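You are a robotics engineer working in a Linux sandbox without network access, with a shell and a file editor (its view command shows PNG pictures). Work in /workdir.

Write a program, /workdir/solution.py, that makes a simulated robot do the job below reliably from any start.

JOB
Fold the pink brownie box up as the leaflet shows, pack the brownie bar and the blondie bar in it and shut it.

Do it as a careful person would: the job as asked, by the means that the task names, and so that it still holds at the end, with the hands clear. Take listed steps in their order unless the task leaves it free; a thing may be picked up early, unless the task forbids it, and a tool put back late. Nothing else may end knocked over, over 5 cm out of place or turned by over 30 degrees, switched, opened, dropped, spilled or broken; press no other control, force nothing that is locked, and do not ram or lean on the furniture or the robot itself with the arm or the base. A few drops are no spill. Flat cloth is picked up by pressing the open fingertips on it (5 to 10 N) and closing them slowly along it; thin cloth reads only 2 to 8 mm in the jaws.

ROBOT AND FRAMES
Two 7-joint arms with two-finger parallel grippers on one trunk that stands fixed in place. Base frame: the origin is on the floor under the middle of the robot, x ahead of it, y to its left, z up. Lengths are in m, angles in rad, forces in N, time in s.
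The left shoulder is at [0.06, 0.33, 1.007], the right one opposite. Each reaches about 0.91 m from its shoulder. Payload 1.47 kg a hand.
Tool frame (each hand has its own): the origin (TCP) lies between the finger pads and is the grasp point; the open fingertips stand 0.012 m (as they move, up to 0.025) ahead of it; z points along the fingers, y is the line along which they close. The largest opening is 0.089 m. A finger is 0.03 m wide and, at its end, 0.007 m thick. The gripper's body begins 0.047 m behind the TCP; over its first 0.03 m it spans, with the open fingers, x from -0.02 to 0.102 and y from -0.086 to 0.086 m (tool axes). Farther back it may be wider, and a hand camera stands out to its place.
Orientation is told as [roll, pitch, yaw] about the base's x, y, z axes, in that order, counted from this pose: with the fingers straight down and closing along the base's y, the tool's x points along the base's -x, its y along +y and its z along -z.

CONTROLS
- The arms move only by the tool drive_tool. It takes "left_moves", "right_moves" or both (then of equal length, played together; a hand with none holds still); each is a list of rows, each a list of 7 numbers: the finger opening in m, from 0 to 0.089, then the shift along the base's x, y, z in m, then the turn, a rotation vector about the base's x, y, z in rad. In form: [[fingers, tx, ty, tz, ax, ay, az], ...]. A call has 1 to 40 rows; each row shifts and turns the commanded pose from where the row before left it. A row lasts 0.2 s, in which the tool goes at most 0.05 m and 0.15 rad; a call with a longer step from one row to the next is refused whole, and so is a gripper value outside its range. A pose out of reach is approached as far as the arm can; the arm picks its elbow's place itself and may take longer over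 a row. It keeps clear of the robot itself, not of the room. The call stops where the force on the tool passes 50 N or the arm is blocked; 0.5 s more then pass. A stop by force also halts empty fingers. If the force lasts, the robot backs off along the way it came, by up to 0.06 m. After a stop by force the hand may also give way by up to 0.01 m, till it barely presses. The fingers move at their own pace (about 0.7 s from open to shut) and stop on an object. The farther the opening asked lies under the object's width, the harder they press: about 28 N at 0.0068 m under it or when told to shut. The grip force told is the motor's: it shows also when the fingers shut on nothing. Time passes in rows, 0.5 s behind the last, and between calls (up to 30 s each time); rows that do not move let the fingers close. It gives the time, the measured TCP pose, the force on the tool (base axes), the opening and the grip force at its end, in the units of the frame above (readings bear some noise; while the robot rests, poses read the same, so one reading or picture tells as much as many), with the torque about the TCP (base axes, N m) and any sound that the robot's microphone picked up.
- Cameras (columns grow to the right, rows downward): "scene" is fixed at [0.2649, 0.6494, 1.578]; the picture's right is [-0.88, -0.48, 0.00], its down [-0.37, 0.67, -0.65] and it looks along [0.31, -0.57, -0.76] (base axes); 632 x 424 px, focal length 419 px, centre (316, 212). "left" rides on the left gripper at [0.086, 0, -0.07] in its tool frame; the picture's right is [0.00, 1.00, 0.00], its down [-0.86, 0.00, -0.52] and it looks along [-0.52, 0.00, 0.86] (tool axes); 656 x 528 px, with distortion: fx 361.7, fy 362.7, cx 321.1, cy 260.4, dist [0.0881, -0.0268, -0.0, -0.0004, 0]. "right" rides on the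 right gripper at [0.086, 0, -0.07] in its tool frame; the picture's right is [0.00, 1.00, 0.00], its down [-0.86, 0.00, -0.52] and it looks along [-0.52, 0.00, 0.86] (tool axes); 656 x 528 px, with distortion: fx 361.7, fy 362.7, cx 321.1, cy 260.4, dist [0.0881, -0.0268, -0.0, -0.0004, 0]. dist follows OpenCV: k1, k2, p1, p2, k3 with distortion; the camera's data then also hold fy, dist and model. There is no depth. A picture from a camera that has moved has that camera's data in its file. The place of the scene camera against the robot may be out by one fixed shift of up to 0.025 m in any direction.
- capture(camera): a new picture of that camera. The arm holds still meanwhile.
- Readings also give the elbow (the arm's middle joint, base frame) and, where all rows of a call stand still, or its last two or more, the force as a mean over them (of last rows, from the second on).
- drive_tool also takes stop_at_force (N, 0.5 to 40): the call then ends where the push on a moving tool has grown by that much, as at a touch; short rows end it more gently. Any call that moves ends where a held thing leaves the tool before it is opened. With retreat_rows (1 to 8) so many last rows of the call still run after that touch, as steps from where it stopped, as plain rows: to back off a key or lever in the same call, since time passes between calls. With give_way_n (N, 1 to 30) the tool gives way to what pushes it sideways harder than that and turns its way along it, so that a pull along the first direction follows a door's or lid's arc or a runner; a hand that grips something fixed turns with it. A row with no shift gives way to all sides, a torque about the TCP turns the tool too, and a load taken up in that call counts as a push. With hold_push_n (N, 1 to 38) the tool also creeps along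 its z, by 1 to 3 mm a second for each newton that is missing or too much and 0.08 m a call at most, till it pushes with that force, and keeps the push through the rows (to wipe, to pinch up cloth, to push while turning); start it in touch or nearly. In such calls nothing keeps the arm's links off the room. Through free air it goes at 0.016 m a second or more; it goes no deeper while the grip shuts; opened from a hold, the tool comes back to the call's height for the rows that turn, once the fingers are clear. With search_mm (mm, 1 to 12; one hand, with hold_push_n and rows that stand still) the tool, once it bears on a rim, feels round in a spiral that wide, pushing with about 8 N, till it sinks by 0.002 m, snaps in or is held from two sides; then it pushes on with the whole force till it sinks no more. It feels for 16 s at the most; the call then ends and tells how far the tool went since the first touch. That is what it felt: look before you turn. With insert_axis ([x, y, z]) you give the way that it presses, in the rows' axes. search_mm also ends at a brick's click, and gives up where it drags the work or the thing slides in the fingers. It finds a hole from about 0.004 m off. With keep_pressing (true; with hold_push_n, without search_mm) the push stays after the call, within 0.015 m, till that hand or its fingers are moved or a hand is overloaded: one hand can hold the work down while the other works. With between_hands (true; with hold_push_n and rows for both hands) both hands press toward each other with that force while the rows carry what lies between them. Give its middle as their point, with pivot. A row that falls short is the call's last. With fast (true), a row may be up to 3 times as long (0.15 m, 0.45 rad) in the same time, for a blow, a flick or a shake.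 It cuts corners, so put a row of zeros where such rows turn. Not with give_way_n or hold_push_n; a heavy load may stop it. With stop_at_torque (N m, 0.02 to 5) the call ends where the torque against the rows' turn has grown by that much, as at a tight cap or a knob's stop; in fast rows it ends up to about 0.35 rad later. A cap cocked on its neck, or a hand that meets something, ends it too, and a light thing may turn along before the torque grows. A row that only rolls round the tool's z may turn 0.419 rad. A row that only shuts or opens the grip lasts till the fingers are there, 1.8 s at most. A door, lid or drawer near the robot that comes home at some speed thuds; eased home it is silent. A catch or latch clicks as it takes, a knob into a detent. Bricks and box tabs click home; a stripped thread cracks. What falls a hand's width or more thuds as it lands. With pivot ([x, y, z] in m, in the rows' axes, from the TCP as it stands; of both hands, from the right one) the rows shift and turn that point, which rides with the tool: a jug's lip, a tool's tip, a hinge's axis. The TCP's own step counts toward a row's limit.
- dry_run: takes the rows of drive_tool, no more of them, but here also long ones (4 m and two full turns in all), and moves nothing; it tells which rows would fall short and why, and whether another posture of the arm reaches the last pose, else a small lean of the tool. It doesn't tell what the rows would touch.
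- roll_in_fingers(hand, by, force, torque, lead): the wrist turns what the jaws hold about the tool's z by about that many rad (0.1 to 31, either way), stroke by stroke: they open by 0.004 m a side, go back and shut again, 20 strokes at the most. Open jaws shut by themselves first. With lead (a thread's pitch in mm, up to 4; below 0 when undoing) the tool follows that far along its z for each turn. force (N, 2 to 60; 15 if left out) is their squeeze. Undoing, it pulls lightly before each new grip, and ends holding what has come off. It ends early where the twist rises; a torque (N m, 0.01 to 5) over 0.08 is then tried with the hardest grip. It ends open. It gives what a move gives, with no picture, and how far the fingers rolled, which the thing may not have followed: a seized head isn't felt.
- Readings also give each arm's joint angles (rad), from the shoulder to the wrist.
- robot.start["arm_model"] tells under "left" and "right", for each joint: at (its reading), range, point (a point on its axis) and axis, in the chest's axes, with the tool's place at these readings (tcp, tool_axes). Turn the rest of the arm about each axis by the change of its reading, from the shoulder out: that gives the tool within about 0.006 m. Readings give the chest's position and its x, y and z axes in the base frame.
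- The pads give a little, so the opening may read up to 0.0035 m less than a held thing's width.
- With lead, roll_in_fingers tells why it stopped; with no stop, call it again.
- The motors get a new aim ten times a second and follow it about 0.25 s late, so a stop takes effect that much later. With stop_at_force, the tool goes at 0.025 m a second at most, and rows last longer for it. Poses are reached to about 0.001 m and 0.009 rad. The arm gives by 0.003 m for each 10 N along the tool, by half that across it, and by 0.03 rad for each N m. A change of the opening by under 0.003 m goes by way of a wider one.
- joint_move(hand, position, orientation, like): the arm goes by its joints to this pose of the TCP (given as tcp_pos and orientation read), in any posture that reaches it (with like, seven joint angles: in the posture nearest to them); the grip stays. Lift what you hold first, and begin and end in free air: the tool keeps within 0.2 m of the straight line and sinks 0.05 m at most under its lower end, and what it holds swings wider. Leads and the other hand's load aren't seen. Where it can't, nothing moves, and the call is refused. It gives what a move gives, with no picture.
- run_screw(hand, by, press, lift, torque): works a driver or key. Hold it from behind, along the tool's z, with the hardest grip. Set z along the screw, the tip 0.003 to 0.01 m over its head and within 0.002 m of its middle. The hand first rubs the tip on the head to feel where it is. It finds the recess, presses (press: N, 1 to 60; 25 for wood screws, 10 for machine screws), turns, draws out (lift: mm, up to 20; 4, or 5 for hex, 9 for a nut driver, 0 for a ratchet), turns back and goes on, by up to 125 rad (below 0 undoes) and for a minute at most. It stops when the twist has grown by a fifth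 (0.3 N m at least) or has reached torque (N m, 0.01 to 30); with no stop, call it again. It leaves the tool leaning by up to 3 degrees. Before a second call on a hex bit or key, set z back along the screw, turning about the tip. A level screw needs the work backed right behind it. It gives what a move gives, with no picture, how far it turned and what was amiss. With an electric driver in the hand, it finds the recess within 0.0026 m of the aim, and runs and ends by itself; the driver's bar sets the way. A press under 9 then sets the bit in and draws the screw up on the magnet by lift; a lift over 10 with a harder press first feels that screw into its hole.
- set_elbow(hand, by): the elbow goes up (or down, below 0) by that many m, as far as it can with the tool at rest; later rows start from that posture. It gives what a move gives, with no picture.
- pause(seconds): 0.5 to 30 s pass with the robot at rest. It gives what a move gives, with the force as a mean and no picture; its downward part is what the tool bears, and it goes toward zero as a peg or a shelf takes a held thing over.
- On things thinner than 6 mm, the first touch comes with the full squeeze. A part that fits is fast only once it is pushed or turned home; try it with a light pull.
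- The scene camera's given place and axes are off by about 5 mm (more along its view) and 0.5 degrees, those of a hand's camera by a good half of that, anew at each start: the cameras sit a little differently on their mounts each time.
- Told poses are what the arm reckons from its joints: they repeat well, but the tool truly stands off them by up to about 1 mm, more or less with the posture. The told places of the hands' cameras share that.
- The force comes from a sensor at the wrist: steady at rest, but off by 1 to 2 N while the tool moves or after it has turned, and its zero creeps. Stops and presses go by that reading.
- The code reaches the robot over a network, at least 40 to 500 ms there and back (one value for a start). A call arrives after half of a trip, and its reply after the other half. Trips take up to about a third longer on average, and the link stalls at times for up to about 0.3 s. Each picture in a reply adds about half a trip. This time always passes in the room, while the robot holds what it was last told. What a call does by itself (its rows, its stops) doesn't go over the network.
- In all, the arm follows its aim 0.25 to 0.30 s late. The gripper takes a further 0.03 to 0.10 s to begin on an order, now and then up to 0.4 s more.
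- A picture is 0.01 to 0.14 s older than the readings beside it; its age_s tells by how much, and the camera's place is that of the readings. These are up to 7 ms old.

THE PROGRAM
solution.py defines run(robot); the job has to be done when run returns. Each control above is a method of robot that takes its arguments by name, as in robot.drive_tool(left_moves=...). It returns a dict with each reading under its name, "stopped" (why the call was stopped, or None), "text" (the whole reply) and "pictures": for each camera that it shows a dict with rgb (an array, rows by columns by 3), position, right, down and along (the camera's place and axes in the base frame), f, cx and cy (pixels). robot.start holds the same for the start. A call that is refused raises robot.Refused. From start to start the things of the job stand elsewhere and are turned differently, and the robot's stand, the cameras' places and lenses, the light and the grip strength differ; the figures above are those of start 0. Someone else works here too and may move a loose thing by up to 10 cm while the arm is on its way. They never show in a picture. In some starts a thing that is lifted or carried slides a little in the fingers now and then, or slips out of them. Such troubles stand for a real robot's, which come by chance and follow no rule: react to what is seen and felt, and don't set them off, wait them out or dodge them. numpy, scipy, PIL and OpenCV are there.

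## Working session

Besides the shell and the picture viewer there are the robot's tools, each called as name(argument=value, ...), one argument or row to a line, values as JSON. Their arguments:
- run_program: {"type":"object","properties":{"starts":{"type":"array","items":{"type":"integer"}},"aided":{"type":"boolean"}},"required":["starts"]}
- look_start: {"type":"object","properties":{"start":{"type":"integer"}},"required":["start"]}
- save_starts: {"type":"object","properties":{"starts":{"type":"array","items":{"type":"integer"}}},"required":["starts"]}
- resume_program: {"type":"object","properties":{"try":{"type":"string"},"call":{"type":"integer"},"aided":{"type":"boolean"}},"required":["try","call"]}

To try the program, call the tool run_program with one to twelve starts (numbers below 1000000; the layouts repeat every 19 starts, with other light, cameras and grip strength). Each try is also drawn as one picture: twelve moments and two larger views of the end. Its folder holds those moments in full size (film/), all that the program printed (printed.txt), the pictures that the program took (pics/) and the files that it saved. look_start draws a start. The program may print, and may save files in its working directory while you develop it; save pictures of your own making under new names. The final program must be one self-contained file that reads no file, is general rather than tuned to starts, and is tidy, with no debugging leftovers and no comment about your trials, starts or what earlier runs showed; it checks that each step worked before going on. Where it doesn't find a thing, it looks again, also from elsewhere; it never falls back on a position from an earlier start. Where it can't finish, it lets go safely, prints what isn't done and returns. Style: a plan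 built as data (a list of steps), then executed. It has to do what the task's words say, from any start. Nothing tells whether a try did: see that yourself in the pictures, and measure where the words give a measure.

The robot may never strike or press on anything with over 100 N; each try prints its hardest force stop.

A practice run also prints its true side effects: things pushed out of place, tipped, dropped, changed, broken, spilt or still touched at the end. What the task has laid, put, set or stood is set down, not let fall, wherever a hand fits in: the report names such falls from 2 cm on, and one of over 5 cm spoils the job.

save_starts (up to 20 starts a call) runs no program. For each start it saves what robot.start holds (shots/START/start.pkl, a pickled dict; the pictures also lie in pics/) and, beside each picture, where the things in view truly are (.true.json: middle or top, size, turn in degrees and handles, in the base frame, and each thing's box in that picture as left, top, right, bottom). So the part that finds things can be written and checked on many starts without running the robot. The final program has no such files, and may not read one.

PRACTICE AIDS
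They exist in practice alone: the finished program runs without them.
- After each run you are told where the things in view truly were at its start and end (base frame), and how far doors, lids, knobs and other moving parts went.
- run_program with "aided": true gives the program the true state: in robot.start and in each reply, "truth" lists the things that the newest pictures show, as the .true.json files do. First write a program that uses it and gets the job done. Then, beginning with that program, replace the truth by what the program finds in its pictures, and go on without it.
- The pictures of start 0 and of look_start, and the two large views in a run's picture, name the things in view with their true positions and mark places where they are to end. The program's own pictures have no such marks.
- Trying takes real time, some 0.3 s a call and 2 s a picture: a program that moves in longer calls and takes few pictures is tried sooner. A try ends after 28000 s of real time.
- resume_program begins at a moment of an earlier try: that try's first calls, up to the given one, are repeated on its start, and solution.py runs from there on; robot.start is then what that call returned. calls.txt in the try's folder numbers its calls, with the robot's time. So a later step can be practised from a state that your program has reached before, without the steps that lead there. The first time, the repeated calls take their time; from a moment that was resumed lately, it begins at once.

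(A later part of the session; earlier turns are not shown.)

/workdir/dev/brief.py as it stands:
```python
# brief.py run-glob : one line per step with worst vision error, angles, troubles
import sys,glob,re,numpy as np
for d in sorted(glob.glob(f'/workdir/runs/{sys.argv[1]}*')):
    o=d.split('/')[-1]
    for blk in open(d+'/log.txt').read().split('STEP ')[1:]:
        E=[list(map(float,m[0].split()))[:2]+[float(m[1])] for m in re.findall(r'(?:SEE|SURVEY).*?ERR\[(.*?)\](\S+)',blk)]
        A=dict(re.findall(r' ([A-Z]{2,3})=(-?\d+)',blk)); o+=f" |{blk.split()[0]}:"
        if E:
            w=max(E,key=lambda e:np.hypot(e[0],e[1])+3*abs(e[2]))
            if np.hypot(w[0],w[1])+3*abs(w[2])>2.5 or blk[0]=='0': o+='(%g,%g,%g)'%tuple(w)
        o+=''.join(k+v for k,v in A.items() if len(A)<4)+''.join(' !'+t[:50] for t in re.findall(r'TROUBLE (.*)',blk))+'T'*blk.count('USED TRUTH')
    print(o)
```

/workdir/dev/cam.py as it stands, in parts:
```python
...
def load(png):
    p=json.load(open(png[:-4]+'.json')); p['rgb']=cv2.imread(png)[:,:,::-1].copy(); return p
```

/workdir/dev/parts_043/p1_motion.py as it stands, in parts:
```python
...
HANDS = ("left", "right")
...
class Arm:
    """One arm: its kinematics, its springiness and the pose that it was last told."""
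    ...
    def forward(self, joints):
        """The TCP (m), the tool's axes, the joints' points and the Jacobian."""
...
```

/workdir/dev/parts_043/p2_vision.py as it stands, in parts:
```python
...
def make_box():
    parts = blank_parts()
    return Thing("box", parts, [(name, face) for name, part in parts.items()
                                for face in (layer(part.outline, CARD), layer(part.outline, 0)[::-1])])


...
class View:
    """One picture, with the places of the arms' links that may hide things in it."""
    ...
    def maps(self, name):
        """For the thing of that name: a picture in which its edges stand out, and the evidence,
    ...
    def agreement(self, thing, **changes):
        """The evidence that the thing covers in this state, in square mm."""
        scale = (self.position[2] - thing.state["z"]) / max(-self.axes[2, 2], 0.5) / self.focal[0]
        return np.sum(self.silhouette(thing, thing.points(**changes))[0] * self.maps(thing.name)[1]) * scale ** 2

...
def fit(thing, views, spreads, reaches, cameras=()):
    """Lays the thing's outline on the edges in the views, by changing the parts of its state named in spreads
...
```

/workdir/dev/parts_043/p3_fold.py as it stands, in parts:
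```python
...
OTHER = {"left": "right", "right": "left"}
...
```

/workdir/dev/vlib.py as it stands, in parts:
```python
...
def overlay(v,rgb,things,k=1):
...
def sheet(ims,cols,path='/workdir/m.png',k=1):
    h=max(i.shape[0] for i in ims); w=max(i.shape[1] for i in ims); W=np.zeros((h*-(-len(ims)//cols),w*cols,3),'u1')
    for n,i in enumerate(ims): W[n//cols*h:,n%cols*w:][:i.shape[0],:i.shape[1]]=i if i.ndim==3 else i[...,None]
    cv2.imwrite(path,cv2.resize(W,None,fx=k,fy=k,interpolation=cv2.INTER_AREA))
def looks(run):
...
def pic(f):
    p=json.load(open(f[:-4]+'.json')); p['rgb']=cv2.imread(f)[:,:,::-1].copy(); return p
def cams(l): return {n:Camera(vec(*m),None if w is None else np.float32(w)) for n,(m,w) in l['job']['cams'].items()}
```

```bash
cd /workdir && sed -n '/^STEP 8 /,$p' runs/043_start13/log.txt | cut -c1-300; echo ....; sed -n '/^STEP 9 /,/^STEP 10 /p' runs/043_start7/log.txt | cut -c1-200
```

```text
STEP 8 fold the front wall up
160 #97 raise_front r[-0.3 -176.3 90.9]g30 F[-0 0 0] lF[-1 -1 24]
162 #98 raise_front r[-0.3 -177.2 8.6]g30 F[-0 -0 0] lF[-1 -1 24]
166 #99 stroke l[1.1 34.7 5.4]g0 F[-1 -0 24] r[-0.1 -172.9 7.2]g30 F[-0 -0 0]
169 #100 stroke l[1.2 34.7 5.4]g0 F[-2 1 24] r[0.1 -140.4 62.1]g31 F[-0 -3 1] FW=30 WT=11 IW=10
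174 #101 stroke l[1.2 34.7 5.4]g0 F[-2 0 24] r[-0.5 -62.5 93.3]g30 F[0 -1 1] FW=87 WT=7 IW=6
175 #102 raise_front r[-0.4 -148.5 108.7]g30 F[0 -0 -0] lF[-1 0 23] FW=44 WT=1 IW=1
  SEE at[532.7 153.7 784.4]-9.3 ERR[-1.5  0.3  0.6]-0.7 {'front wall': 44} (array([216,  28, 108]), array([236,  30, 124]))
STEP 9 roll the inner wall over and lock it
179 #106 lock_front l[0.4 81.4 64]g89 F[0 -0 0]
181 #107 lock_front l[-0.2 81.8 36]g79 F[-0 -0 10] LS=92 RS=92
  SEE at[532.4 154.  784.4]-9.3 ERR[-1.7  0.5  0.6]-0.8 {'near side': 92, 'far side': 92} (array([227,  65, 127]), array([230,  73, 132]))
185 #111 lock_front r[-0 -116.1 81.3]g56 F[-0 -1 0] lF[-0 2 9] tilt2 LBE=93 FW=86 WT=4 IW=3 BW=2
187 #112 lock_front r[0.3 -60.5 47.5]g58 F[-0 -1 4] lF[-0 -1 9] FW=91 WT=62 IW=13 BW=0
188 #113 lock_front r[0.6 -59.9 39.9]g50 F[-1 -2 7] lF[-0 -0 9] WT=69 IW=28
189 #114 lock_front r[0.9 -62.9 31.5]g43 F[-2 -3 8] lF[-0 0 9] IW=52
192 #117 lock_front r[0.2 -67.6 20.3]g30 F[-1 -1 4] lF[0 0 11] WT=90
193 #118 lock_front r[-0.3 -66.8 14]g37 F[-1 1 1] lF[1 1 10] WT=92
194 #119 lock_front r[-0.1 -67.1 13.9]g37 F[-1 1 1] right hand out of reach, approached as far as the arm can: row 1 (row 1: the arm would meet the other arm; short by 0.004 m and 0.07 rad)
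TROUBLE a pose is out of reach
197 #121 rise l[-1.7 80.8 107]g76 F[1 0 0] r[-0.6 -65 111]g37 F[-0 -0 -0] LS=78 RS=79 LFE=88 LBE=90 FW=51 WT=51 IW=28
199 #122 park r[-21.3 -127.8 171.2]g60 F[-0 -0 0]
201 #123 park l[-2.2 169.2 187.4]g60 F[1 -0 1]
  SEE at[533.6 162.8 784.4]-9.9 ERR[-1.6  0.6  0.6]-0.9 {} (array([202, 124,  31]), array([251, 187, 116]))
....
STEP 9 roll the inner wall over and lock it
175 #106 lock_front l[0.1 82.9 63.1]g89 F[-5 -3 -0]
178 #107 lock_front l[0.2 82.5 35.6]g80 F[-5 -3 8] LS=92 RS=92
  SEE at[469.1 152.  784.3]-7.6 ERR[-0.8  0.9  0.5]0.2 {'near side': 92, 'far side': 91} (array([219,  70, 132]), array([237,  72, 137]))
182 #111 lock_front r[0.1 -115 81.1]g55 F[-0 -1 0] lF[-4 -1 7] tilt2 LBE=95 RBE=93 FW=88 WT=4 IW=3 BW=2
184 #112 lock_front r[1.2 -59.6 46.8]g58 F[0 -1 3] lF[-4 -3 7] FW=91 WT=63 IW=13 BW=0
185 #113 lock_front r[1.3 -59.4 39.1]g51 F[-2 -6 9] lF[-4 -2 7] WT=69 IW=28
188 #115 lock_front r[0.1 -63.7 23.3]g41 F[2 3 2] lF[-5 -2 9] LBE=98 RBE=95 WT=84 IW=43
190 #116 lock_front r[-0.5 -68.8 16.5]g30 F[1 2 3] lF[-5 -3 9] FW=89 WT=97 IW=50
191 #117 lock_front r[-0.3 -68.4 12]g36 F[-1 1 2] lF[-5 -2 9]
192 #118 lock_front r[0 -70.8 7.1]g37 F[1 2 1] lF[-5 -3 9] IW=56
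193 #119 lock_front r[-0.5 -72.2 5.5]g33 F[1 3 -1] lF[-5 -3 9] IW=60
195 #120 lock_front r[0.4 -77.1 8.4]g13 F[-2 -5 5] lF[-3 -1 8] LBE=101 RBE=98 FW=90 WT=69 IW=111
196 #121 lock_front r[0.3 -77.1 8.8]g13 F[0 1 3] lF[-3 -1 9]
196 #122 lock_front r[-0.6 -77.6 10]g11 F[1 4 2] lF[-4 -3 9] tilt2 BW=2
197 #123 lock_front r[-0.2 -80.1 5.7]g9 F[-0 2 -2] lF[-5 -3 7] LBE=96 RBE=95
199 #124 lock_front r[-0.4 -80.3 4.7]g9 F[0 -1 3] lF[-5 -3 6] BW=0
200 #125 lock_front r[-0.3 -80.3 4.7]g9 F[1 0 11] lF[-5 -3 6]
201 #126 lock_front r[-0.3 -80.8 4]g12 F[-0 -3 12] lF[-5 -3 6] WT=76 IW=105
202 #127 lock_front r[-0.1 -82.2 3.3]g14 F[-1 -2 12] lF[-5 -3 6]
203 #128 lock_front r[-0.3 -79.8 5.2]g24 F[0 -0 0] lF[-5 -3 6] IW=102
205 #129 lock_front r[-0.8 -78 57.2]g0 F[0 -0 0] lF[-5 -3 6]
207 #130 lock_front r[-0.5 -76.5 48.7]g0 F[1 0 31] lF[-5 -3 6] WT=94 IW=87 heard: click, click
209 #132 lock_front l[-1.4 82.5 83.4]g77 F[-5 -3 0] r[1 -75.8 78.7]g0 F[0 -0 -0] LBE=92 RBE=91
  SEE at[468.  149.4 784.3]-6.9 ERR[-0.1  0.8  0.5]0.2 {'front wall': 88, 'wall top': 96, 'inner wall': 92} (array([260, 134, 127]), array([263, 138, 128]))
STEP 10 slide the tray to where both hands reach the lid
```

```bash
cd /workdir && cat > dev/offs.py <<'E'
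import sys,glob,numpy as np
from scipy.spatial.transform import Rotation
np.set_printoptions(precision=1,suppress=True,linewidth=200)
for d in sorted(glob.glob(f'/workdir/runs/{sys.argv[1]}*')):
    print(d); last={}
    for x in map(eval,open(d+'/joints.txt')):
        for h in ('left','right'):
            c=x['cmd'][h]
            if c[2][2]>784+62 and not any(c[4]) and x['tag'] in('hold','rise','park','make_way','fold_side','fold_ear','pull'):
                o=np.array(x[h+'_tcp_pos'])*1e3-c[0]
                r=np.degrees((Rotation.from_euler('xyz',x[h+'_orientation'])*Rotation.from_rotvec(c[1]).inv()).as_rotvec())
                if np.linalg.norm(o-last.get(h,0))>2: print('  ',x['call'],x['tag'],h,o,r); last[h]=o
E
python3 dev/offs.py 043; python3 dev/offs.py 041 2>&1 | tail -5; grep -n -i "left the tool" runs/043_start*/calls.txt | cut -c1-300 | head -20; sed -n 112,116p runs/043_start7/calls.txt | cut -c1-300
```

```text
/workdir/runs/043_start0
   138 pull left [-3.2  1.  -4.4] [ 0.   0.9 -0.2]
   184 make_way right [-0.9  2.3  0.5] [ 0.5 -0.1  0.3]
   185 make_way right [ 0.8  1.2 -0.3] [ 0.5 -0.1  0.1]
   266 hold right [-0.2  2.2  1.4] [-0.  -0.3  0.1]
   290 rise right [1.4 0.6 0.8] [-0.1 -0.2  0. ]
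/workdir/runs/043_start13
   121 rise left [-2.1 -0.3 -2.7] [ 0.1  0.4 -0.1]
   121 rise right [-0.2  2.2  1. ] [-0.  -0.1  0. ]
/workdir/runs/043_start14
   75 fold_side left [-0.3  0.1 -2.2] [-0.2  0.   0.1]
   167 pull left [-2.4  0.  -1.9] [-0.1  0.4  0.1]
   233 hold right [-2.   0.9 -0.1] [-0.1  0.   0.4]
   298 rise left [-0.4  0.2 -0. ] [ 0.1 -0.  -0. ]
   298 rise right [ 0.9 -0.4 -0.1] [-0.1  0.  -0.2]
/workdir/runs/043_start7
   136 pull left [-2.4  1.1 -4.1] [-0.2  0.7 -0.2]
   267 rise left [-0.2 -0.1  0.7] [ 0.2 -0.  -0.2]
/workdir/runs/043_start9
   35 rise right [-0.8 -1.1 -1.6] [0.1 0.1 0.2]
   75 fold_ear left [ 1.7  0.1 -1.2] [-0.1 -0.3 -0.3]
   156 make_way right [ 0.3 -0.7  0.4] [-0.2  0.1  0.1]
   198 hold left [-0.   0.8 -0.4] [-0.  -0.2  0.1]
   212 hold right [-1.3  1.  -0.4] [0.1 0.1 0.1]
   219 rise right [ 0.9 -1.2 -2.4] [-0.2  0.  -0. ]
/workdir/runs/041_start7
112 184.4 s drive_tool
113 185.4 s drive_tool
114 186.9 s drive_tool
115 188.5 s drive_tool
116 189.6 s drive_tool
```

```bash
cd /workdir && sed -n '/^STEP 17 /,$p' runs/043_start7/log.txt | cut -c1-200;  sed -n '/^STEP 17 /,$p' runs/043_start14/log.txt | cut -c1-200; cat runs/041_start7/log.txt | cut -c1-200 | tail -22; grep FL= runs/043_start{7,14}/log.txt | head -12 | cut -c1-160
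```

```text
STEP 17 shut the lid
379 #242 hold r[1.1 -73.1 81.2]g0 F[0 0 0]
  SEE at[468.8 101.2 784.3]-0.8 ERR[-0.5  0.5  0.5]0.0 {} (array([305,  36, 220]), array([307,  38, 221]))
382 #246 hold r[-1 -73.1 50.1]g0 F[-1 -0 14]
386 #247 stroke l[61.9 97.8 159.1]g76 F[-5 -0 -1] r[-0.9 -73.4 50.2]g0 F[-1 1 13] BW=82 LID=10
388 #248 stroke l[61.4 34.5 141.1]g77 F[-6 0 -0] r[-0.8 -73.4 50.1]g0 F[-1 0 13] BW=91 LID=31
391 #249 shut_lid l[63.5 25.4 135.8]g77 F[-5 -1 -0] r[-113.6 3 131.2]g0 F[-0 0 0]
  SEE at[469.4 100.2 784.3]-1.1 ERR[-0.2  1.   0.5]-0.1 {'back wall': 90, 'lid': 30} (array([269,  69, 151]), array([289,  70, 164]))
393 #253 shut_lid l[32 26.6 136.1]g79 F[8 0 -1] r[-82.6 3.5 131.5]g0 F[-14 -2 2] LID=29 LW=106 RW=106
396 #254 shut_lid l[32.1 -15.5 85.7]g79 F[7 0 1] r[-81.9 -30.8 67.6]g0 F[-13 -2 0] LID=67
398 #256 shut_lid l[54.9 -18.3 87.9]g76 F[-5 -3 -1] r[-104.4 -29.7 68.5]g0 F[0 0 0] LS=90 LW=88 RW=89
  SEE at[472.8  98.1 784.3]-1.0 ERR[-0.   1.2  0.5]0.4 {'lid': 67, 'near wing': 88, 'far wing': 90} (array([159, 172, 175]), array([165, 175, 182]))
401 #260 shut_lid l[54.2 -20.6 73.6]g77 F[-6 -1 1] r[-1.3 -104.4 57.2]g0 F[-0 0 0] LID=71
402 #261 shut_lid r[-0.5 -76.6 56.4]g0 F[-0 -1 0] RS=90 FL=109
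404 #262 shut_lid l[54.5 -23.3 62.2]g77 F[-5 -1 3] r[-0.7 -79.7 56.3]g0 F[0 -1 -1] LID=77 FL=111
405 #263 shut_lid r[-0.6 -130.3 80.3]g0 F[-0 0 -0] FL=97
406 #264 shut_lid l[54 -23.7 51.5]g76 F[-5 -2 0] LID=83 FL=95
406 #265 shut_lid l[54.7 -22.7 43.1]g77 F[-5 -1 1] LID=88 FL=92
407 #266 shut_lid l[54.3 -23.5 39.3]g77 F[-5 -2 1] LID=90
409 #267 rise l[53.7 -23.2 110.7]g76 F[-5 -2 -1] r[-1.4 -130.5 110]g0 F[-0 -0 0]
411 #268 park r[-20.1 -131.2 170.1]g60 F[1 -0 -0]
414 #269 park l[1 169.5 190.3]g60 F[-5 -2 -0]
  SEE at[472.9  95.9 784.3]-1.3 ERR[-0.2  0.6  0.5]-0.0 {'lid': 91} (array([283, 201, 165]), array([289, 204, 167]))
STEP 17 shut the lid
408 #273 hold r[-0.6 -71.8 80.4]g0 F[-0 0 -0]
  SEE at[490.8 104.  785. ]-1.6 ERR[1.5 1.3 1.2]-0.0 {} (array([171,  25, 182]), array([203,  30, 183]))
410 #277 hold r[-1.1 -71.8 49.8]g0 F[-2 1 15]
414 #278 stroke l[60.9 96.6 161.7]g76 F[-1 1 2] r[-1.1 -71.9 49.7]g0 F[-1 1 15] BW=82 LID=11
416 #279 stroke l[60.8 32.9 143.2]g76 F[-0 1 2] r[-1.1 -72 49.7]g0 F[-1 0 15] BW=91 LID=31
420 #280 shut_lid l[62.9 23.6 137.6]g76 F[-1 1 1] r[-114.2 3.1 129.9]g0 F[-0 0 -0]
  SEE at[490.2 102.3 785. ]-2.3 ERR[0.7 2.6 1.2]0.0 {'back wall': 91, 'lid': 30} (array([154,  52, 160]), array([183,  53, 175]))
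422 #284 shut_lid l[31.3 24.5 138.4]g78 F[10 2 1] r[-83.9 3.2 129.8]g0 F[-13 -1 0] LID=29 LW=106 RW=106
425 #285 shut_lid l[30.8 -17.7 87.5]g78 F[11 1 1] r[-83.9 -30.5 67.5]g0 F[-12 -0 0] LID=66
427 #287 shut_lid l[55.2 -18.1 86.7]g75 F[-2 -0 1] r[-104.8 -29.6 68.1]g0 F[-1 0 -0] LS=90 RS=90 LW=88 RW=88
  SEE at[495.6  99.4 785. ]-1.2 ERR[2.2 2.4 1.2]0.1 {'lid': 66, 'near wing': 89, 'far wing': 90} (array([228, 142, 158]), array([292, 144, 163]))
430 #291 shut_lid l[53.5 -21 73]g76 F[-2 0 2] r[0.6 -105 57]g0 F[-1 0 -0] LID=72
432 #292 shut_lid r[0.1 -76 56.1]g0 F[-1 -1 -1] FL=112
433 #293 shut_lid l[54.1 -21.6 61.6]g76 F[-2 3 4] r[0.1 -79.2 55.3]g0 F[-0 -1 -2] LID=78 FL=116
435 #294 shut_lid r[0.4 -130.1 80]g0 F[-0 0 0] FL=97
436 #295 shut_lid l[53.4 -23.2 51.2]g76 F[-1 1 2] LID=84 FL=95
437 #296 shut_lid l[53.4 -23 42]g76 F[-1 1 2] LID=89 FL=91
438 #297 shut_lid l[53.5 -23 38.4]g76 F[-1 0 3] LID=91 FL=90
440 #298 rise l[53.4 -22.9 109.7]g75 F[-2 0 0] r[1 -130.4 109.9]g0 F[-1 0 -0]
442 #299 park r[-19.4 -130.4 169.8]g60 F[-0 0 -1]
444 #300 park l[-0.6 170.7 189.1]g60 F[-1 0 1]
  SEE at[496.4  97.2 785. ]-1.1 ERR[1.8 0.9 1.2]-0.1 {'lid': 90} (array([131, 222, 169]), array([195, 228, 171]))
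292.4 #100 shut_lid r[ -0.9 -74.5 50.6]g0 F[-4.7 -3.8 24.3] box[0. 0.]-0.0 LS=91 RS=91 LFE=90 RFE=90 LBE=92 FW=91 WT=89 IW=90 BW=41 LID=6 LW=51 RW=45 FL=93
296.2 #101 stroke l[ 63.3 96.3 162.9]g76 F[-5.1 -1.3 -0.8] r[ -0.9 -74.5 50.8]g0 F[-1.2 -1.1 18.6] box[0. 0.]0.0 RBE=90 BW=82 LID=11
298.3 #102 stroke l[ 63.1 32.7 144.9]g76 F[-5.2 -0.5 -0.6] r[ -0.9 -74.5 50.8]g0 F[-1.3 -1.1 18.7] box[0. 0.]0.0 BW=90 LID=31
301.5 #103 shut_lid l[ 64.8 24. 139.3]g76 F[-6.1 -1.4 0.1] r[-115.8 2.8 129.7]g0 F[-0. 0.3 0.3] box[-0. -0.5]-0.1
303.2 #104 shut_lid l[ 32.8 24.1 139.9]g78 F[ 5.1 -1.4 -0.5] r[-82.1 2.9 130. ]g0 F[-10.9 -0.9 1.2] box[ 0.3 -1.7]0.4 LW=106 RW=105
304.2 #105 shut_lid l[ 32.7 9.6 128.7]g78 F[ 4.7 -1.7 -0.6] r[-81.9 -10. 115.2]g0 F[-10.1 0.1 1.7] box[ 0.2 -0.7]0.4 LID=40
305.2 #106 shut_lid l[ 32.6 -5. 111.6]g78 F[ 5.5 -1.5 -0.4] r[-81.3 -22.1 93.8]g0 F[-10.7 -0.9 0.6] box[ 0.1 -0.5]0.9 LID=52
306.3 #107 shut_lid l[ 32.5 -17.9 88.6]g78 F[ 5.4 -1.8 -0.1] r[-81.5 -31. 67.2]g0 F[-10.6 -1.3 0.3] box[ 0.1 -0.5]0.9 LID=67
308.4 #109 shut_lid l[ 55.3 -17.5 87.4]g76 F[-5.2 -3.6 -0.7] r[-104.2 -29.3 68.1]g0 F[ 0.5 -0. 0.3] box[ 3.6 -2.1]0.8 LS=90 LW=88 RW=89
309.4 #110 shut_lid l[ 56. -11.6 100.2]g76 F[-5. -2.9 -0.7] box[0. 0.]0.0
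311.8 #111 shut_lid l[ 53.9 -20.2 73.1]g77 F[-5.1 -2.1 0.4] r[ 0.3 -105.6 56.7]g0 F[ 0.1 -0.3 0.2] box[ 0.6 -0.4]-0.3 LID=72
313.6 #112 shut_lid r[ -0.3 -73.2 55.4]g0 F[-0.2 -1.2 -0.7] box[ 0.3 -0.7]-0.1 FL=112
314.8 #113 shut_lid l[ 54.7 -22. 62.4]g77 F[-5.3 -1.1 3.9] r[ -0.6 -75.9 55.6]g0 F[-0.2 -1.9 -2.1] box[ 0.7 -0.9]-0.2 LID=78 FL=119
316.0 #114 shut_lid r[ -0. -129.9 79.9]g0 F[ 0.2 -0.1 0. ] box[ 0.6 -0.7]-0.2 FL=97
317.0 #115 shut_lid l[ 53.2 -23.7 50.9]g77 F[-6.1 -3.2 0.8] box[ 0.2 -1.1]-0.4 LID=84 FL=95
318.0 #116 shut_lid l[ 54. -22.4 41.6]g76 F[-4.9 -2.5 1. ] box[ 0.4 -1.1]-0.4 LID=89 FL=93
319.7 #117 shut_lid l[ 53.9 -22.9 38.4]g77 F[-5.2 -4.1 1.2] box[ 0.4 -1.1]-0.4 LID=91
320.5 #118 shut_lid l[ 53.2 -22.7 57.1]g76 F[-5.1 -3.3 -0.5] box[ 0.4 -1.1]-0.4
322.3 #119 run l[ -0.5 -24.8 199.8]g64 F[-4.8 -1.9 -0.4] box[ 0.3 -1.2]-0.3
330.8 #120 run l[ -0.3 -24.9 199.5]g64 F[-4.8 -2.4 -0.3] box[ 0.3 -1.2]-0.3
runs/043_start7/log.txt:291 #190 stroke l[-2.3 290.2 32.7]g32 F[-6 10 10] r[0.6 190.4 2.3]g0 F[-1 -7 24] FL=51
runs/043_start7/log.txt:293 #191 stroke l[-3.1 316.2 18]g30 F[-7 -3 -0] r[0.5 190.4 2.3]g0 F[0 -0 24] FL=22
runs/043_start7/log.txt:307 #197 stroke l[-3.6 262.7 12.4]g0 F[-6 -2 2] r[0.5 190.1 2.3]g0 F[0 -2 25] FL=156
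runs/043_start7/log.txt:310 #198 crease l[-2.1 309.3 66]g0 F[-7 -3 -1] rF[0 -2 25] FL=91
runs/043_start7/log.txt:402 #261 shut_lid r[-0.5 -76.6 56.4]g0 F[-0 -1 0] RS=90 FL=109
runs/043_start7/log.txt:404 #262 shut_lid l[54.5 -23.3 62.2]g77 F[-5 -1 3] r[-0.7 -79.7 56.3]g0 F[0 -1 -1] LID=77 FL=111
runs/043_start7/log.txt:405 #263 shut_lid r[-0.6 -130.3 80.3]g0 F[-0 0 -0] FL=97
runs/043_start7/log.txt:406 #264 shut_lid l[54 -23.7 51.5]g76 F[-5 -2 0] LID=83 FL=95
runs/043_start7/log.txt:406 #265 shut_lid l[54.7 -22.7 43.1]g77 F[-5 -1 1] LID=88 FL=92
runs/043_start14/log.txt:321 #221 stroke l[-2.3 288.1 34.1]g33 F[-2 11 12] r[-0.7 190.8 2]g0 F[-0 -5 24] FL=54
runs/043_start14/log.txt:324 #222 stroke l[-2.4 314.8 19.6]g30 F[-2 0 2] r[-0.7 190.8 2]g0 F[-1 -0 26] FL=24
runs/043_start14/log.txt:338 #228 stroke l[-3.4 261.4 13.9]g0 F[-2 1 4] r[-0.8 190.6 2]g0 F[0 -0 24] FL=154
```

```bash
cd /workdir && python3 dev/brief.py 043; grep -h "stopped" runs/043_start*/log.txt | sed 's/.*stopped/stopped/' | sort | uniq -c; ls runs/043_start9 runs/043_start9/film; cat runs/043_start9/printed.txt | head; grep -n "FL=" runs/043_start14/log.txt | cut -c1-150 | head -5
```

```text
043_start0 |0:(-1.8,0.7,0.3) |1: |2:LS77 |3:RS79 |4:RS74RBE91 |5:(-3,0.7,-0.4)LS72LBE93 |6:(-2.2,0.8,0.1)RFE91 |7:(-2.1,0.9,0.1)LFE92 |8:FW45WT1IW1 |9:(-2.1,1.1,0.2) |10:WT91 |11:(-2.3,1.2,-0.1)LW42 |12:RW48 |13:(23.6,-0.6,5.1)FL93T |14:(-1.4,0.6,0.5) |15: !the brownie is not to be seen |15:BW40RS90 |16: |17:(-6.7,118.7,2.3)BW9LID2FL75T
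043_start13 |0:(-1.2,-0.6,-0.6) |1:(-1.3,0.3,-0.8) |2:(-1.1,0.1,-0.6)LS77 |3:(-2.7,0.5,-0.8)RS79 |4:(-1.2,0.4,-0.5)RS74RBE92 |5:LS72LBE92 |6:(-1,0.2,-0.6)RFE90 |7:(-1.6,0.2,-0.7)LFE92 |8:(-1.5,0.3,-0.7)FW44WT1IW1 |9:(-1.6,0.6,-0.9) !a pose is out of reach
043_start14 |0:(1.9,0,0.3) |1:(1.7,0.6,0.5) |2:LS79 |3:(1.5,1.6,0.3)RS78 |4:(2.8,1.1,0.4)RS72RBE93 |5:LS74LBE90 |6:(1.7,1.1,0.4)RFE92 |7:(1.4,1.8,0.3)LFE90 |8:FW45WT1IW1 |9:(0.9,2.1,0.2) |10:WT90 |11:LW41 |12:(1.8,1,-0.3)RW45 |13:(2,1.5,-0.2)FL90 |14:(1.6,1.3,0.2)LW51BW41LID6 |15: |16: |17:(2.2,2.4,0.1)
043_start7 |0:(-0.7,0.1,0.1) |1: |2:LS78 |3:RS78 |4:RS73RBE91 |5:LS73LBE92 |6:RFE91 |7:LFE91 |8:FW45WT1IW1 |9: |10:WT92 |11:LW40 |12:RW47 |13:FL91 |14:LW51BW41LID6 |15: |16: |17:
043_start9 |0:(-1.5,-0.4,0.1) |1: !stopped in row 7 (left hand): the force on the too |1: |2:(-1.2,-1.9,0.1)LS79 |3:(-2,-1.9,0.2)RS79 |4:RS74RBE92 |5:LS73LBE92 |6:RFE91 |7:LFE92 |8:FW44WT1IW1 |9: |10: |11:LW43 |12:RW45 |13:FL72WT91 |14:LW35IW89 !stopped in row 3 (right hand): the force on the to |14:LW51BW41LID6 |15: |16: !the blondie is not to be seen |16: |17: !the box has moved
      1 stopped in row 3 (right hand): the force on the tool passed its limit at 50 N (the readings are from after the stop); the commanded pose is now the me
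      1 stopped in row 3 (right hand): the force on the tool passed its limit at 50 N (the readings are from after the stop); the commanded pose is now the measured one
      1 stopped in row 7 (left hand): the force on the tool passed its limit at 50 N (the readings are from after the stop); the commanded pose is now the mea
      1 stopped in row 7 (left hand): the force on the tool passed its limit at 50 N (the readings are from after the stop); the commanded pose is now the measured one
runs/043_start9:
calls.txt
film
film.png
joints.txt
log.txt
looks.txt
pics
printed.txt
solution.py

runs/043_start9/film:
00_0s.png
01_39s.png
02_86s.png
03_121s.png
04_175s.png
05_240s.png
06_308s.png
07_354s.png
08_387s.png
09_426s.png
10_466s.png
11_490s.png
160:321 #221 stroke l[-2.3 288.1 34.1]g33 F[-2 11 12] r[-0.7 190.8 2]g0 F[-0 -5 24] FL=54
161:324 #222 stroke l[-2.4 314.8 19.6]g30 F[-2 0 2] r[-0.7 190.8 2]g0 F[-1 -0 26] FL=24
164:338 #228 stroke l[-3.4 261.4 13.9]g0 F[-2 1 4] r[-0.8 190.6 2]g0 F[0 -0 24] FL=154
165:340 #229 crease l[-2.4 308.4 68.5]g0 F[-2 0 1] rF[1 -0 24] FL=90
211:432 #292 shut_lid r[0.1 -76 56.1]g0 F[-1 -1 -1] FL=112
```

```bash
cd /workdir
cat > dev/t5.py <<'E'
from vlib import *
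SH={'near side':'LS','far side':'RS','near front ear':'LFE','far front ear':'RFE','near back ear':'LBE','far back ear':'RBE','front wall':'FW','wall top':'WT','inner wall':'IW','back wall':'BW','lid':'LID','near wing':'LW','far wing':'RW','flap':'FL'}
for run in sys.argv[1:]:
  for l in looks(run):
    if not l['expected']: continue
    C=cams(l); V=[View(C[c],pic(f),l['links']) for c,f in l['files'].items()]
    b=make_box(); b.state=dict(l['job']['box']); b.state.update(l['expected']); t=time.time()
    fit(b,V,{'x':3,'y':3,'yaw':1.5},(8,5,3))
    for p in l['expected']:
        A=np.arange(0,127,6); S=np.array([[v.agreement(b,**{p:a}) for v in V] for a in A]); s=S.sum(1)
        ok=A[s>s.max()-60]
        print(l['call'],p,'true',round(l['angles'].get(SH[p],0)),'best',A[s.argmax()],A[S.argmax(0)],'range',ok.min(),ok.max(),'gain over flat',round(s.max()-s[0]),round(time.time()-t,1))
E
cd dev && python3 t5.py 043_start0 043_start9
```

```text
39 near side true 26 best 24 [24 24  0] range 24 24 gain over flat 1298 0.3
45 near side true 77 best 78 [126  78   0] range 78 78 gain over flat 12702 0.3
57 far side true 25 best 24 [18 24 24] range 24 24 gain over flat 2191 0.3
63 far side true 79 best 78 [78 78 72] range 78 78 gain over flat 15052 0.3
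74 far back ear true 91 best 90 [54  0  6] range 84 96 gain over flat 984 0.3
80 near back ear true 93 best 126 [102 126   6] range 72 126 gain over flat 1743 0.4
91 far front ear true 91 best 126 [  0  90 126] range 72 126 gain over flat 1645 0.3
97 near front ear true 92 best 24 [ 0 66 24] range 6 126 gain over flat 96 0.3
106 front wall true 45 best 42 [42 18 42] range 42 42 gain over flat 7266 0.3
112 near side true 92 best 90 [114  90 126] range 84 96 gain over flat 9935 0.3
112 far side true 92 best 90 [90 90 90] range 90 90 gain over flat 4344 0.4
137 front wall true 91 best 90 [90 90 90] range 90 90 gain over flat 8795 0.2
137 wall top true 94 best 102 [  0 114  42] range 54 102 gain over flat 844 0.4
137 inner wall true 87 best 102 [  0  12 102] range 102 102 gain over flat 128 0.5
160 near wing true 21 best 24 [30 24  0] range 24 24 gain over flat 528 0.3
165 near wing true 42 best 42 [42 42  0] range 42 42 gain over flat 1562 0.3
178 far wing true 24 best 24 [48 24 24] range 24 24 gain over flat 722 0.2
183 far wing true 48 best 48 [60 48 42] range 48 48 gain over flat 2331 0.2
196 flap true 22 best 24 [126  24  18] range 24 24 gain over flat 2043 0.2
203 flap true 93 best 96 [120 114  96] range 96 96 gain over flat 11078 0.2
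219 back wall true 41 best 42 [42 42 42] range 42 42 gain over flat 12525 0.2
219 lid true 6 best 6 [ 6 18  6] range 6 6 gain over flat 727 0.3
276 back wall true 9 best 0 [ 0 18  0] range 0 0 gain over flat 0 0.2
276 lid true 2 best 126 [126 126  24] range 126 126 gain over flat 67194 0.4
282 lid true 2 best 84 [96 84 78] range 84 84 gain over flat 10594 0.2
282 near wing true 51 best 102 [102  42  66] range 72 126 gain over flat 2146 0.4
282 far wing true 48 best 96 [72 96 12] range 96 126 gain over flat 14277 0.5
295 lid true 2 best 78 [78 78 78] range 78 78 gain over flat 16190 0.2
50 near side true 23 best 24 [ 0 24  0] range 24 24 gain over flat 1331 0.3
56 near side true 79 best 78 [ 0 78  0] range 78 78 gain over flat 10890 0.3
68 far side true 24 best 24 [12 24 24] range 24 24 gain over flat 1414 0.3
74 far side true 79 best 78 [126  78  72] range 78 78 gain over flat 14955 0.3
85 far back ear true 92 best 0 [ 0  0 96] range 0 96 gain over flat 0 0.3
91 near back ear true 92 best 114 [  0 114  36] range 72 126 gain over flat 1492 0.3
102 far front ear true 91 best 120 [102  36 126] range 72 126 gain over flat 2788 0.3
108 near front ear true 92 best 66 [72 30  0] range 6 126 gain over flat 120 0.3
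117 front wall true 44 best 42 [66 18 42] range 42 42 gain over flat 13841 0.3
122 near side true 92 best 90 [126  90 126] range 90 90 gain over flat 11785 0.3
122 far side true 92 best 90 [90 90 90] range 90 90 gain over flat 6899 0.4
145 front wall true 91 best 90 [90 90 90] range 90 90 gain over flat 13088 0.3
145 wall top true 93 best 102 [102  60 102] range 60 102 gain over flat 1333 0.4
145 inner wall true 88 best 102 [102   6 102] range 102 102 gain over flat 239 0.6
168 near wing true 21 best 24 [ 0 24  0] range 24 24 gain over flat 477 0.3
173 near wing true 43 best 48 [ 0 48  0] range 48 48 gain over flat 1186 0.3
186 far wing true 24 best 24 [18 24 24] range 24 24 gain over flat 918 0.2
191 far wing true 45 best 48 [48 48 42] range 48 48 gain over flat 2514 0.2
204 flap true 26 best 24 [ 0 24 24] range 24 24 gain over flat 1562 0.2
211 flap true 72 best 72 [ 0 72 90] range 72 72 gain over flat 5961 0.2
250 back wall true 41 best 120 [ 0 48 42] range 120 120 gain over flat 8768 0.2
250 lid true 6 best 90 [96 36  6] range 90 96 gain over flat 4508 0.3
```

```bash
cd /workdir/dev && cat > t6.py <<'E'
# t6.py run:call ... -> overlay sheet with true state
from vlib import *
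SH={'near side':'LS','far side':'RS','near front ear':'LFE','far front ear':'RFE','near back ear':'LBE','far back ear':'RBE','front wall':'FW','wall top':'WT','inner wall':'IW','back wall':'BW','lid':'LID','near wing':'LW','far wing':'RW','flap':'FL'}
ims=[]
for a in sys.argv[1:]:
    run,call=a.split(':'); l=min(looks(run),key=lambda l:abs(l['call']-int(call.rstrip('e'))))
    C=cams(l); b=make_box(); b.state=dict(l['job']['box']); b.state.update({k:l['angles'].get(v,0) for k,v in SH.items()}); b.state.update(x=l['true'][0],y=l['true'][1],yaw=l['true'][3])
    V=[(View(C[c],pic(f),l['links']),pic(f)) for c,f in l['files'].items()]
    ims+=[overlay(v,p['rgb'],[b]) for v,p in V]
    if call.endswith('e'): ims+=[(v.maps('box')[1]*127+128).astype('u1') for v,p in V]
sheet(ims,3,k=.8)
E
python3 t6.py 043_start9:296e 043_start0:196e
```

```text
(no output)
```

View /workdir/m.png

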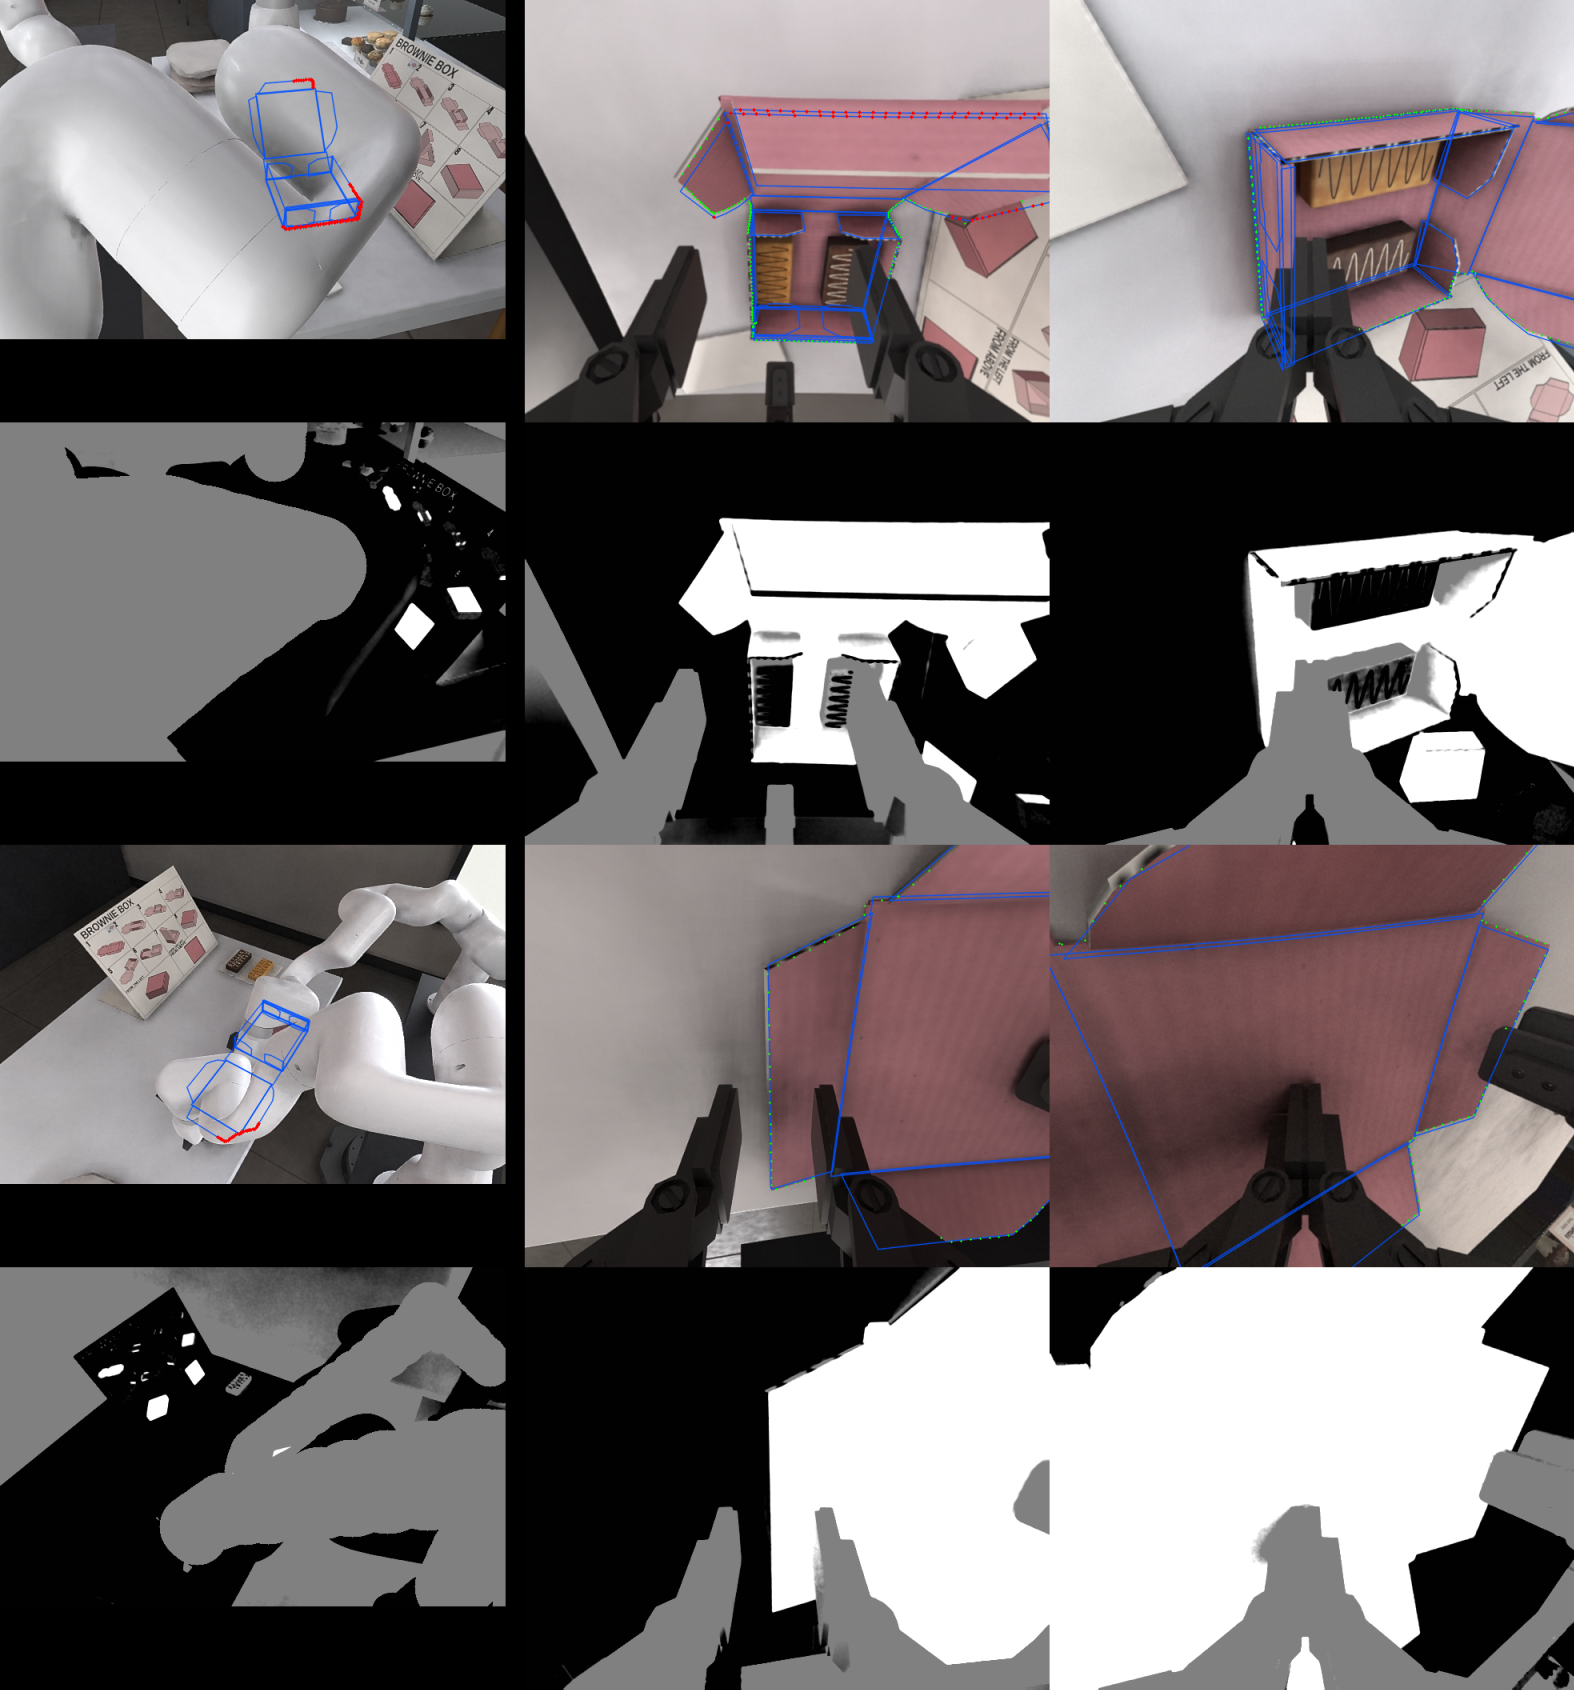

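```bash
cd /workdir/dev && cat fake.py clear.py; cat > armgap.py <<'E'
from vlib import *
from scipy.spatial.distance import cdist
def chain(a,q):
    tcp,ax,P,J=a.forward(np.array(q)); A=J[3:].T
    k=P[4]+A[4]*((P[3]-P[4])@A[4]); top=tcp+ax[:,2]*((P[5]-tcp)@ax[:,2])
    C=np.vstack([P[3],k,P[5],top,tcp-.1*ax[:,2]])*1e3
    return np.linspace(C[:-1],C[1:],12).transpose(1,0,2).reshape(-1,3)
if __name__=='__main__':
  for d in sorted(glob.glob(f'/workdir/runs/{sys.argv[1]}*')):
    st=pickle.load(open('/workdir/shots/%d/start.pkl'%(int(d.split('start')[-1])%19),'rb')); A=[Arm(h,st) for h in HANDS]; R={}
    for x in map(eval,open(d+'/joints.txt')):
        D=cdist(*[chain(a,x[a.name+'_joint angles']) for a in A]); i,j=np.unravel_index(D.argmin(),D.shape)
        R[x['tag']]=min(R.get(x['tag'],(999,)),(round(D.min()),x['call'],round(float(i/12),1),round(float(j/12),1)))
    print(d[-12:],sorted((v,k) for k,v in R.items())[:6])
  print(np.round(A[0].points*1e3),A[0].tool_point*1e3)
E
python3 armgap.py 043
```

```text
# kinematic stand-in for the robot: min-norm IK, no contacts
import pickle,sys,numpy as np
from scipy.spatial.transform import Rotation as Rot
from kin import Kin
DOWN=np.diag([-1.,1,-1])
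class Fake:
    class Refused(Exception): pass
    def __init__(s,n=7):
        s.start=pickle.load(open(f'/workdir/shots/{n}/start.pkl','rb')); s.H=('left','right'); s.t=0
        s.K={h:Kin(s.start,h) for h in s.H}; s.q={h:s.K[h].q0.copy() for h in s.H}
        s.p={h:np.array(s.start[h+'_tcp_pos']) for h in s.H}; s.R={h:Rot.from_euler('xyz',s.start[h+'_orientation']) for h in s.H}; s.g={h:.0889 for h in s.H}
        s.rec=[]; s.tag=''; s.last={}
    def ik(s,h,n=4):
        k=s.K[h]; q=s.q[h]; G=s.R[h].as_matrix()@DOWN
        for i in range(n):
            t,R,P,A=k.fk(q); e=np.r_[s.p[h]-t,Rot.from_matrix(G@R.T).as_rotvec()]
            if np.abs(e).max()<4e-4: break
            J=np.r_[np.cross(A,t-P).T,A.T]; d=J.T@np.linalg.solve(J@J.T+1e-5*np.eye(6),e); d*=min(1,.3/np.abs(d).max())
            q=np.clip(q+d,*k.lim.T); q[3]=max(q[3],.42)
        s.q[h]=q; s.last[h]=dict(q=q,P=P*1e3,t=t*1e3,R=R,g=s.g[h]*1e3,err=np.linalg.norm(e[:3])*1e3)
    def reply(s):
        r=dict(stopped=None,text='click, click',t=s.t)
        for h in s.H: r.update({h+'_tcp_pos':list(s.p[h]),h+'_orientation':list(s.R[h].as_euler('xyz')),h+'_joint angles':list(s.q[h]),h+'_gripper_width':s.g[h],h+'_wrist_force':list(np.random.randn(3)*20),h+'_gripper_force':20})
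        return r
    def drive_tool(s,**kw):
        n=len(kw.get('left_moves') or kw['right_moves']); assert n<=40
        for i in range(n):
            for h in s.H:
                if h+'_moves' in kw:
                    r=kw[h+'_moves'][i]
                    if np.linalg.norm(r[1:4])>.05 or np.linalg.norm(r[4:])>.15 or not 0<=r[0]<=.089: raise s.Refused(f'{s.tag} {h} row {i} {r}')
                    s.g[h]=r[0]; s.p[h]=s.p[h]+r[1:4]; s.R[h]=Rot.from_rotvec(r[4:])*s.R[h]
                    if np.abs(r[1:]).max()>1e-5 or h not in s.last: s.ik(h,6)
                    else: s.last[h]=dict(s.last[h],g=r[0]*1e3)
            s.rec.append((s.tag,dict(s.last)))
        s.t+=n*.2+.7; return s.reply()
    def joint_move(s,hand,position,orientation,like):
        s.q[hand]=np.array(like,float); s.p[hand]=np.array(position); s.R[hand]=Rot.from_euler('xyz',orientation); s.ik(hand,40); s.t+=4; return s.reply()
import numpy as np
from scipy.spatial import cKDTree
def _box(x0,x1,y0,y1,z0,z1,s=6):
    g=np.stack(np.meshgrid(*[np.linspace(a,b,max(2,int((b-a)/s)+2)) for a,b in((x0,x1),(y0,y1),(z0,z1))],indexing='ij'),-1)
    m=np.ones(g.shape[:3],bool); m[1:-1,1:-1,1:-1]=0; return g[m]
def _cyl(r,z0,z1,s=8):
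    a,z=np.meshgrid(np.linspace(0,2*np.pi,int(2*np.pi*r/s)),np.arange(z0,z1,s)); return np.c_[r*np.cos(a.ravel()),r*np.sin(a.ravel()),z.ravel()]
# hand frame: upright, yaw 0, origin at the closed tip; camera toward -x
BODY=np.vstack([_box(-22,22,-52,52,71,85),_box(-32,32,-52,52,85,98),_box(-40,40,-52,52,98,130),_box(-112,-80,-21,21,91,130),_box(-90,-30,-7,7,120,170),_box(30,65,-23,23,110,158),_cyl(40,130,280)])
def hand(pose):
    g=pose.gap/2; L=np.sqrt(55**2-(g-8.95)**2)-30
    f=np.vstack([_box(-15,15,g,g+7,0,12,4),_box(-15,15,g,g+11,12,38,4),_box(-15,15,g,g+25,38,52),_box(-18,18,g,g+42,52,80)])
    return pose.tip+pose.rot.apply(np.vstack([f,f*[1,-1,1],BODY+[0,0,L-24.3]]))
def gap(a,b):
    A,B=hand(a),hand(b); d,i=cKDTree(A).query(B); k=d.argmin(); return round(d[k]),B[k].round()
s/043_start0 [((114, 120, 3.1, 2.9), 'lock_front'), ((124, 277, 1.6, 2.9), 'shut_lid'), ((133, 291, 1.8, 3.3), 'park'), ((140, 211, 3.1, 2.9), 'raise_back'), ((142, 41, 3.9, 3.9), 'stroke'), ((153, 93, 3.9, 3.9), 'fold_ear')]
/043_start13 [((101, 119, 1.9, 2.9), 'lock_front'), ((101, 121, 1.9, 2.9), 'rise'), ((128, 51, 1.5, 2.9), 'pry'), ((132, 92, 1.7, 2.9), 'fold_ear'), ((138, 53, 1.5, 2.9), 'stroke'), ((144, 46, 1.5, 2.9), 'hold')]
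/043_start14 [((116, 149, 3.1, 2.9), 'lock_front'), ((127, 284, 1.6, 2.9), 'shut_lid'), ((135, 299, 1.8, 3.2), 'park'), ((136, 240, 3.1, 2.5), 'raise_back'), ((143, 70, 3.9, 3.9), 'stroke'), ((153, 122, 3.9, 3.9), 'fold_ear')]
s/043_start7 [((116, 118, 3.2, 2.9), 'lock_front'), ((131, 253, 1.6, 2.9), 'shut_lid'), ((139, 268, 1.8, 3.2), 'park'), ((141, 40, 3.9, 3.9), 'stroke'), ((141, 209, 3.1, 2.8), 'raise_back'), ((153, 92, 3.9, 3.9), 'fold_ear')]
s/043_start9 [((114, 129, 3.1, 2.9), 'lock_front'), ((143, 52, 3.9, 3.9), 'stroke'), ((144, 242, 3.1, 2.9), 'raise_back'), ((152, 104, 3.9, 3.9), 'fold_ear'), ((172, 57, 3.9, 3.8), 'fold_side'), ((174, 281, 3.7, 2.9), 'pack')]
[[  60.  330. 1007.]
 [  60.  330. 1007.]
 [ -37.  492. 1231.]
 [  10.  488. 1254.]
 [ 343.  386. 1297.]
 [ 343.  386. 1297.]
 [ 413.  356. 1200.]] [ 413.4  355.7 1050.1]
```

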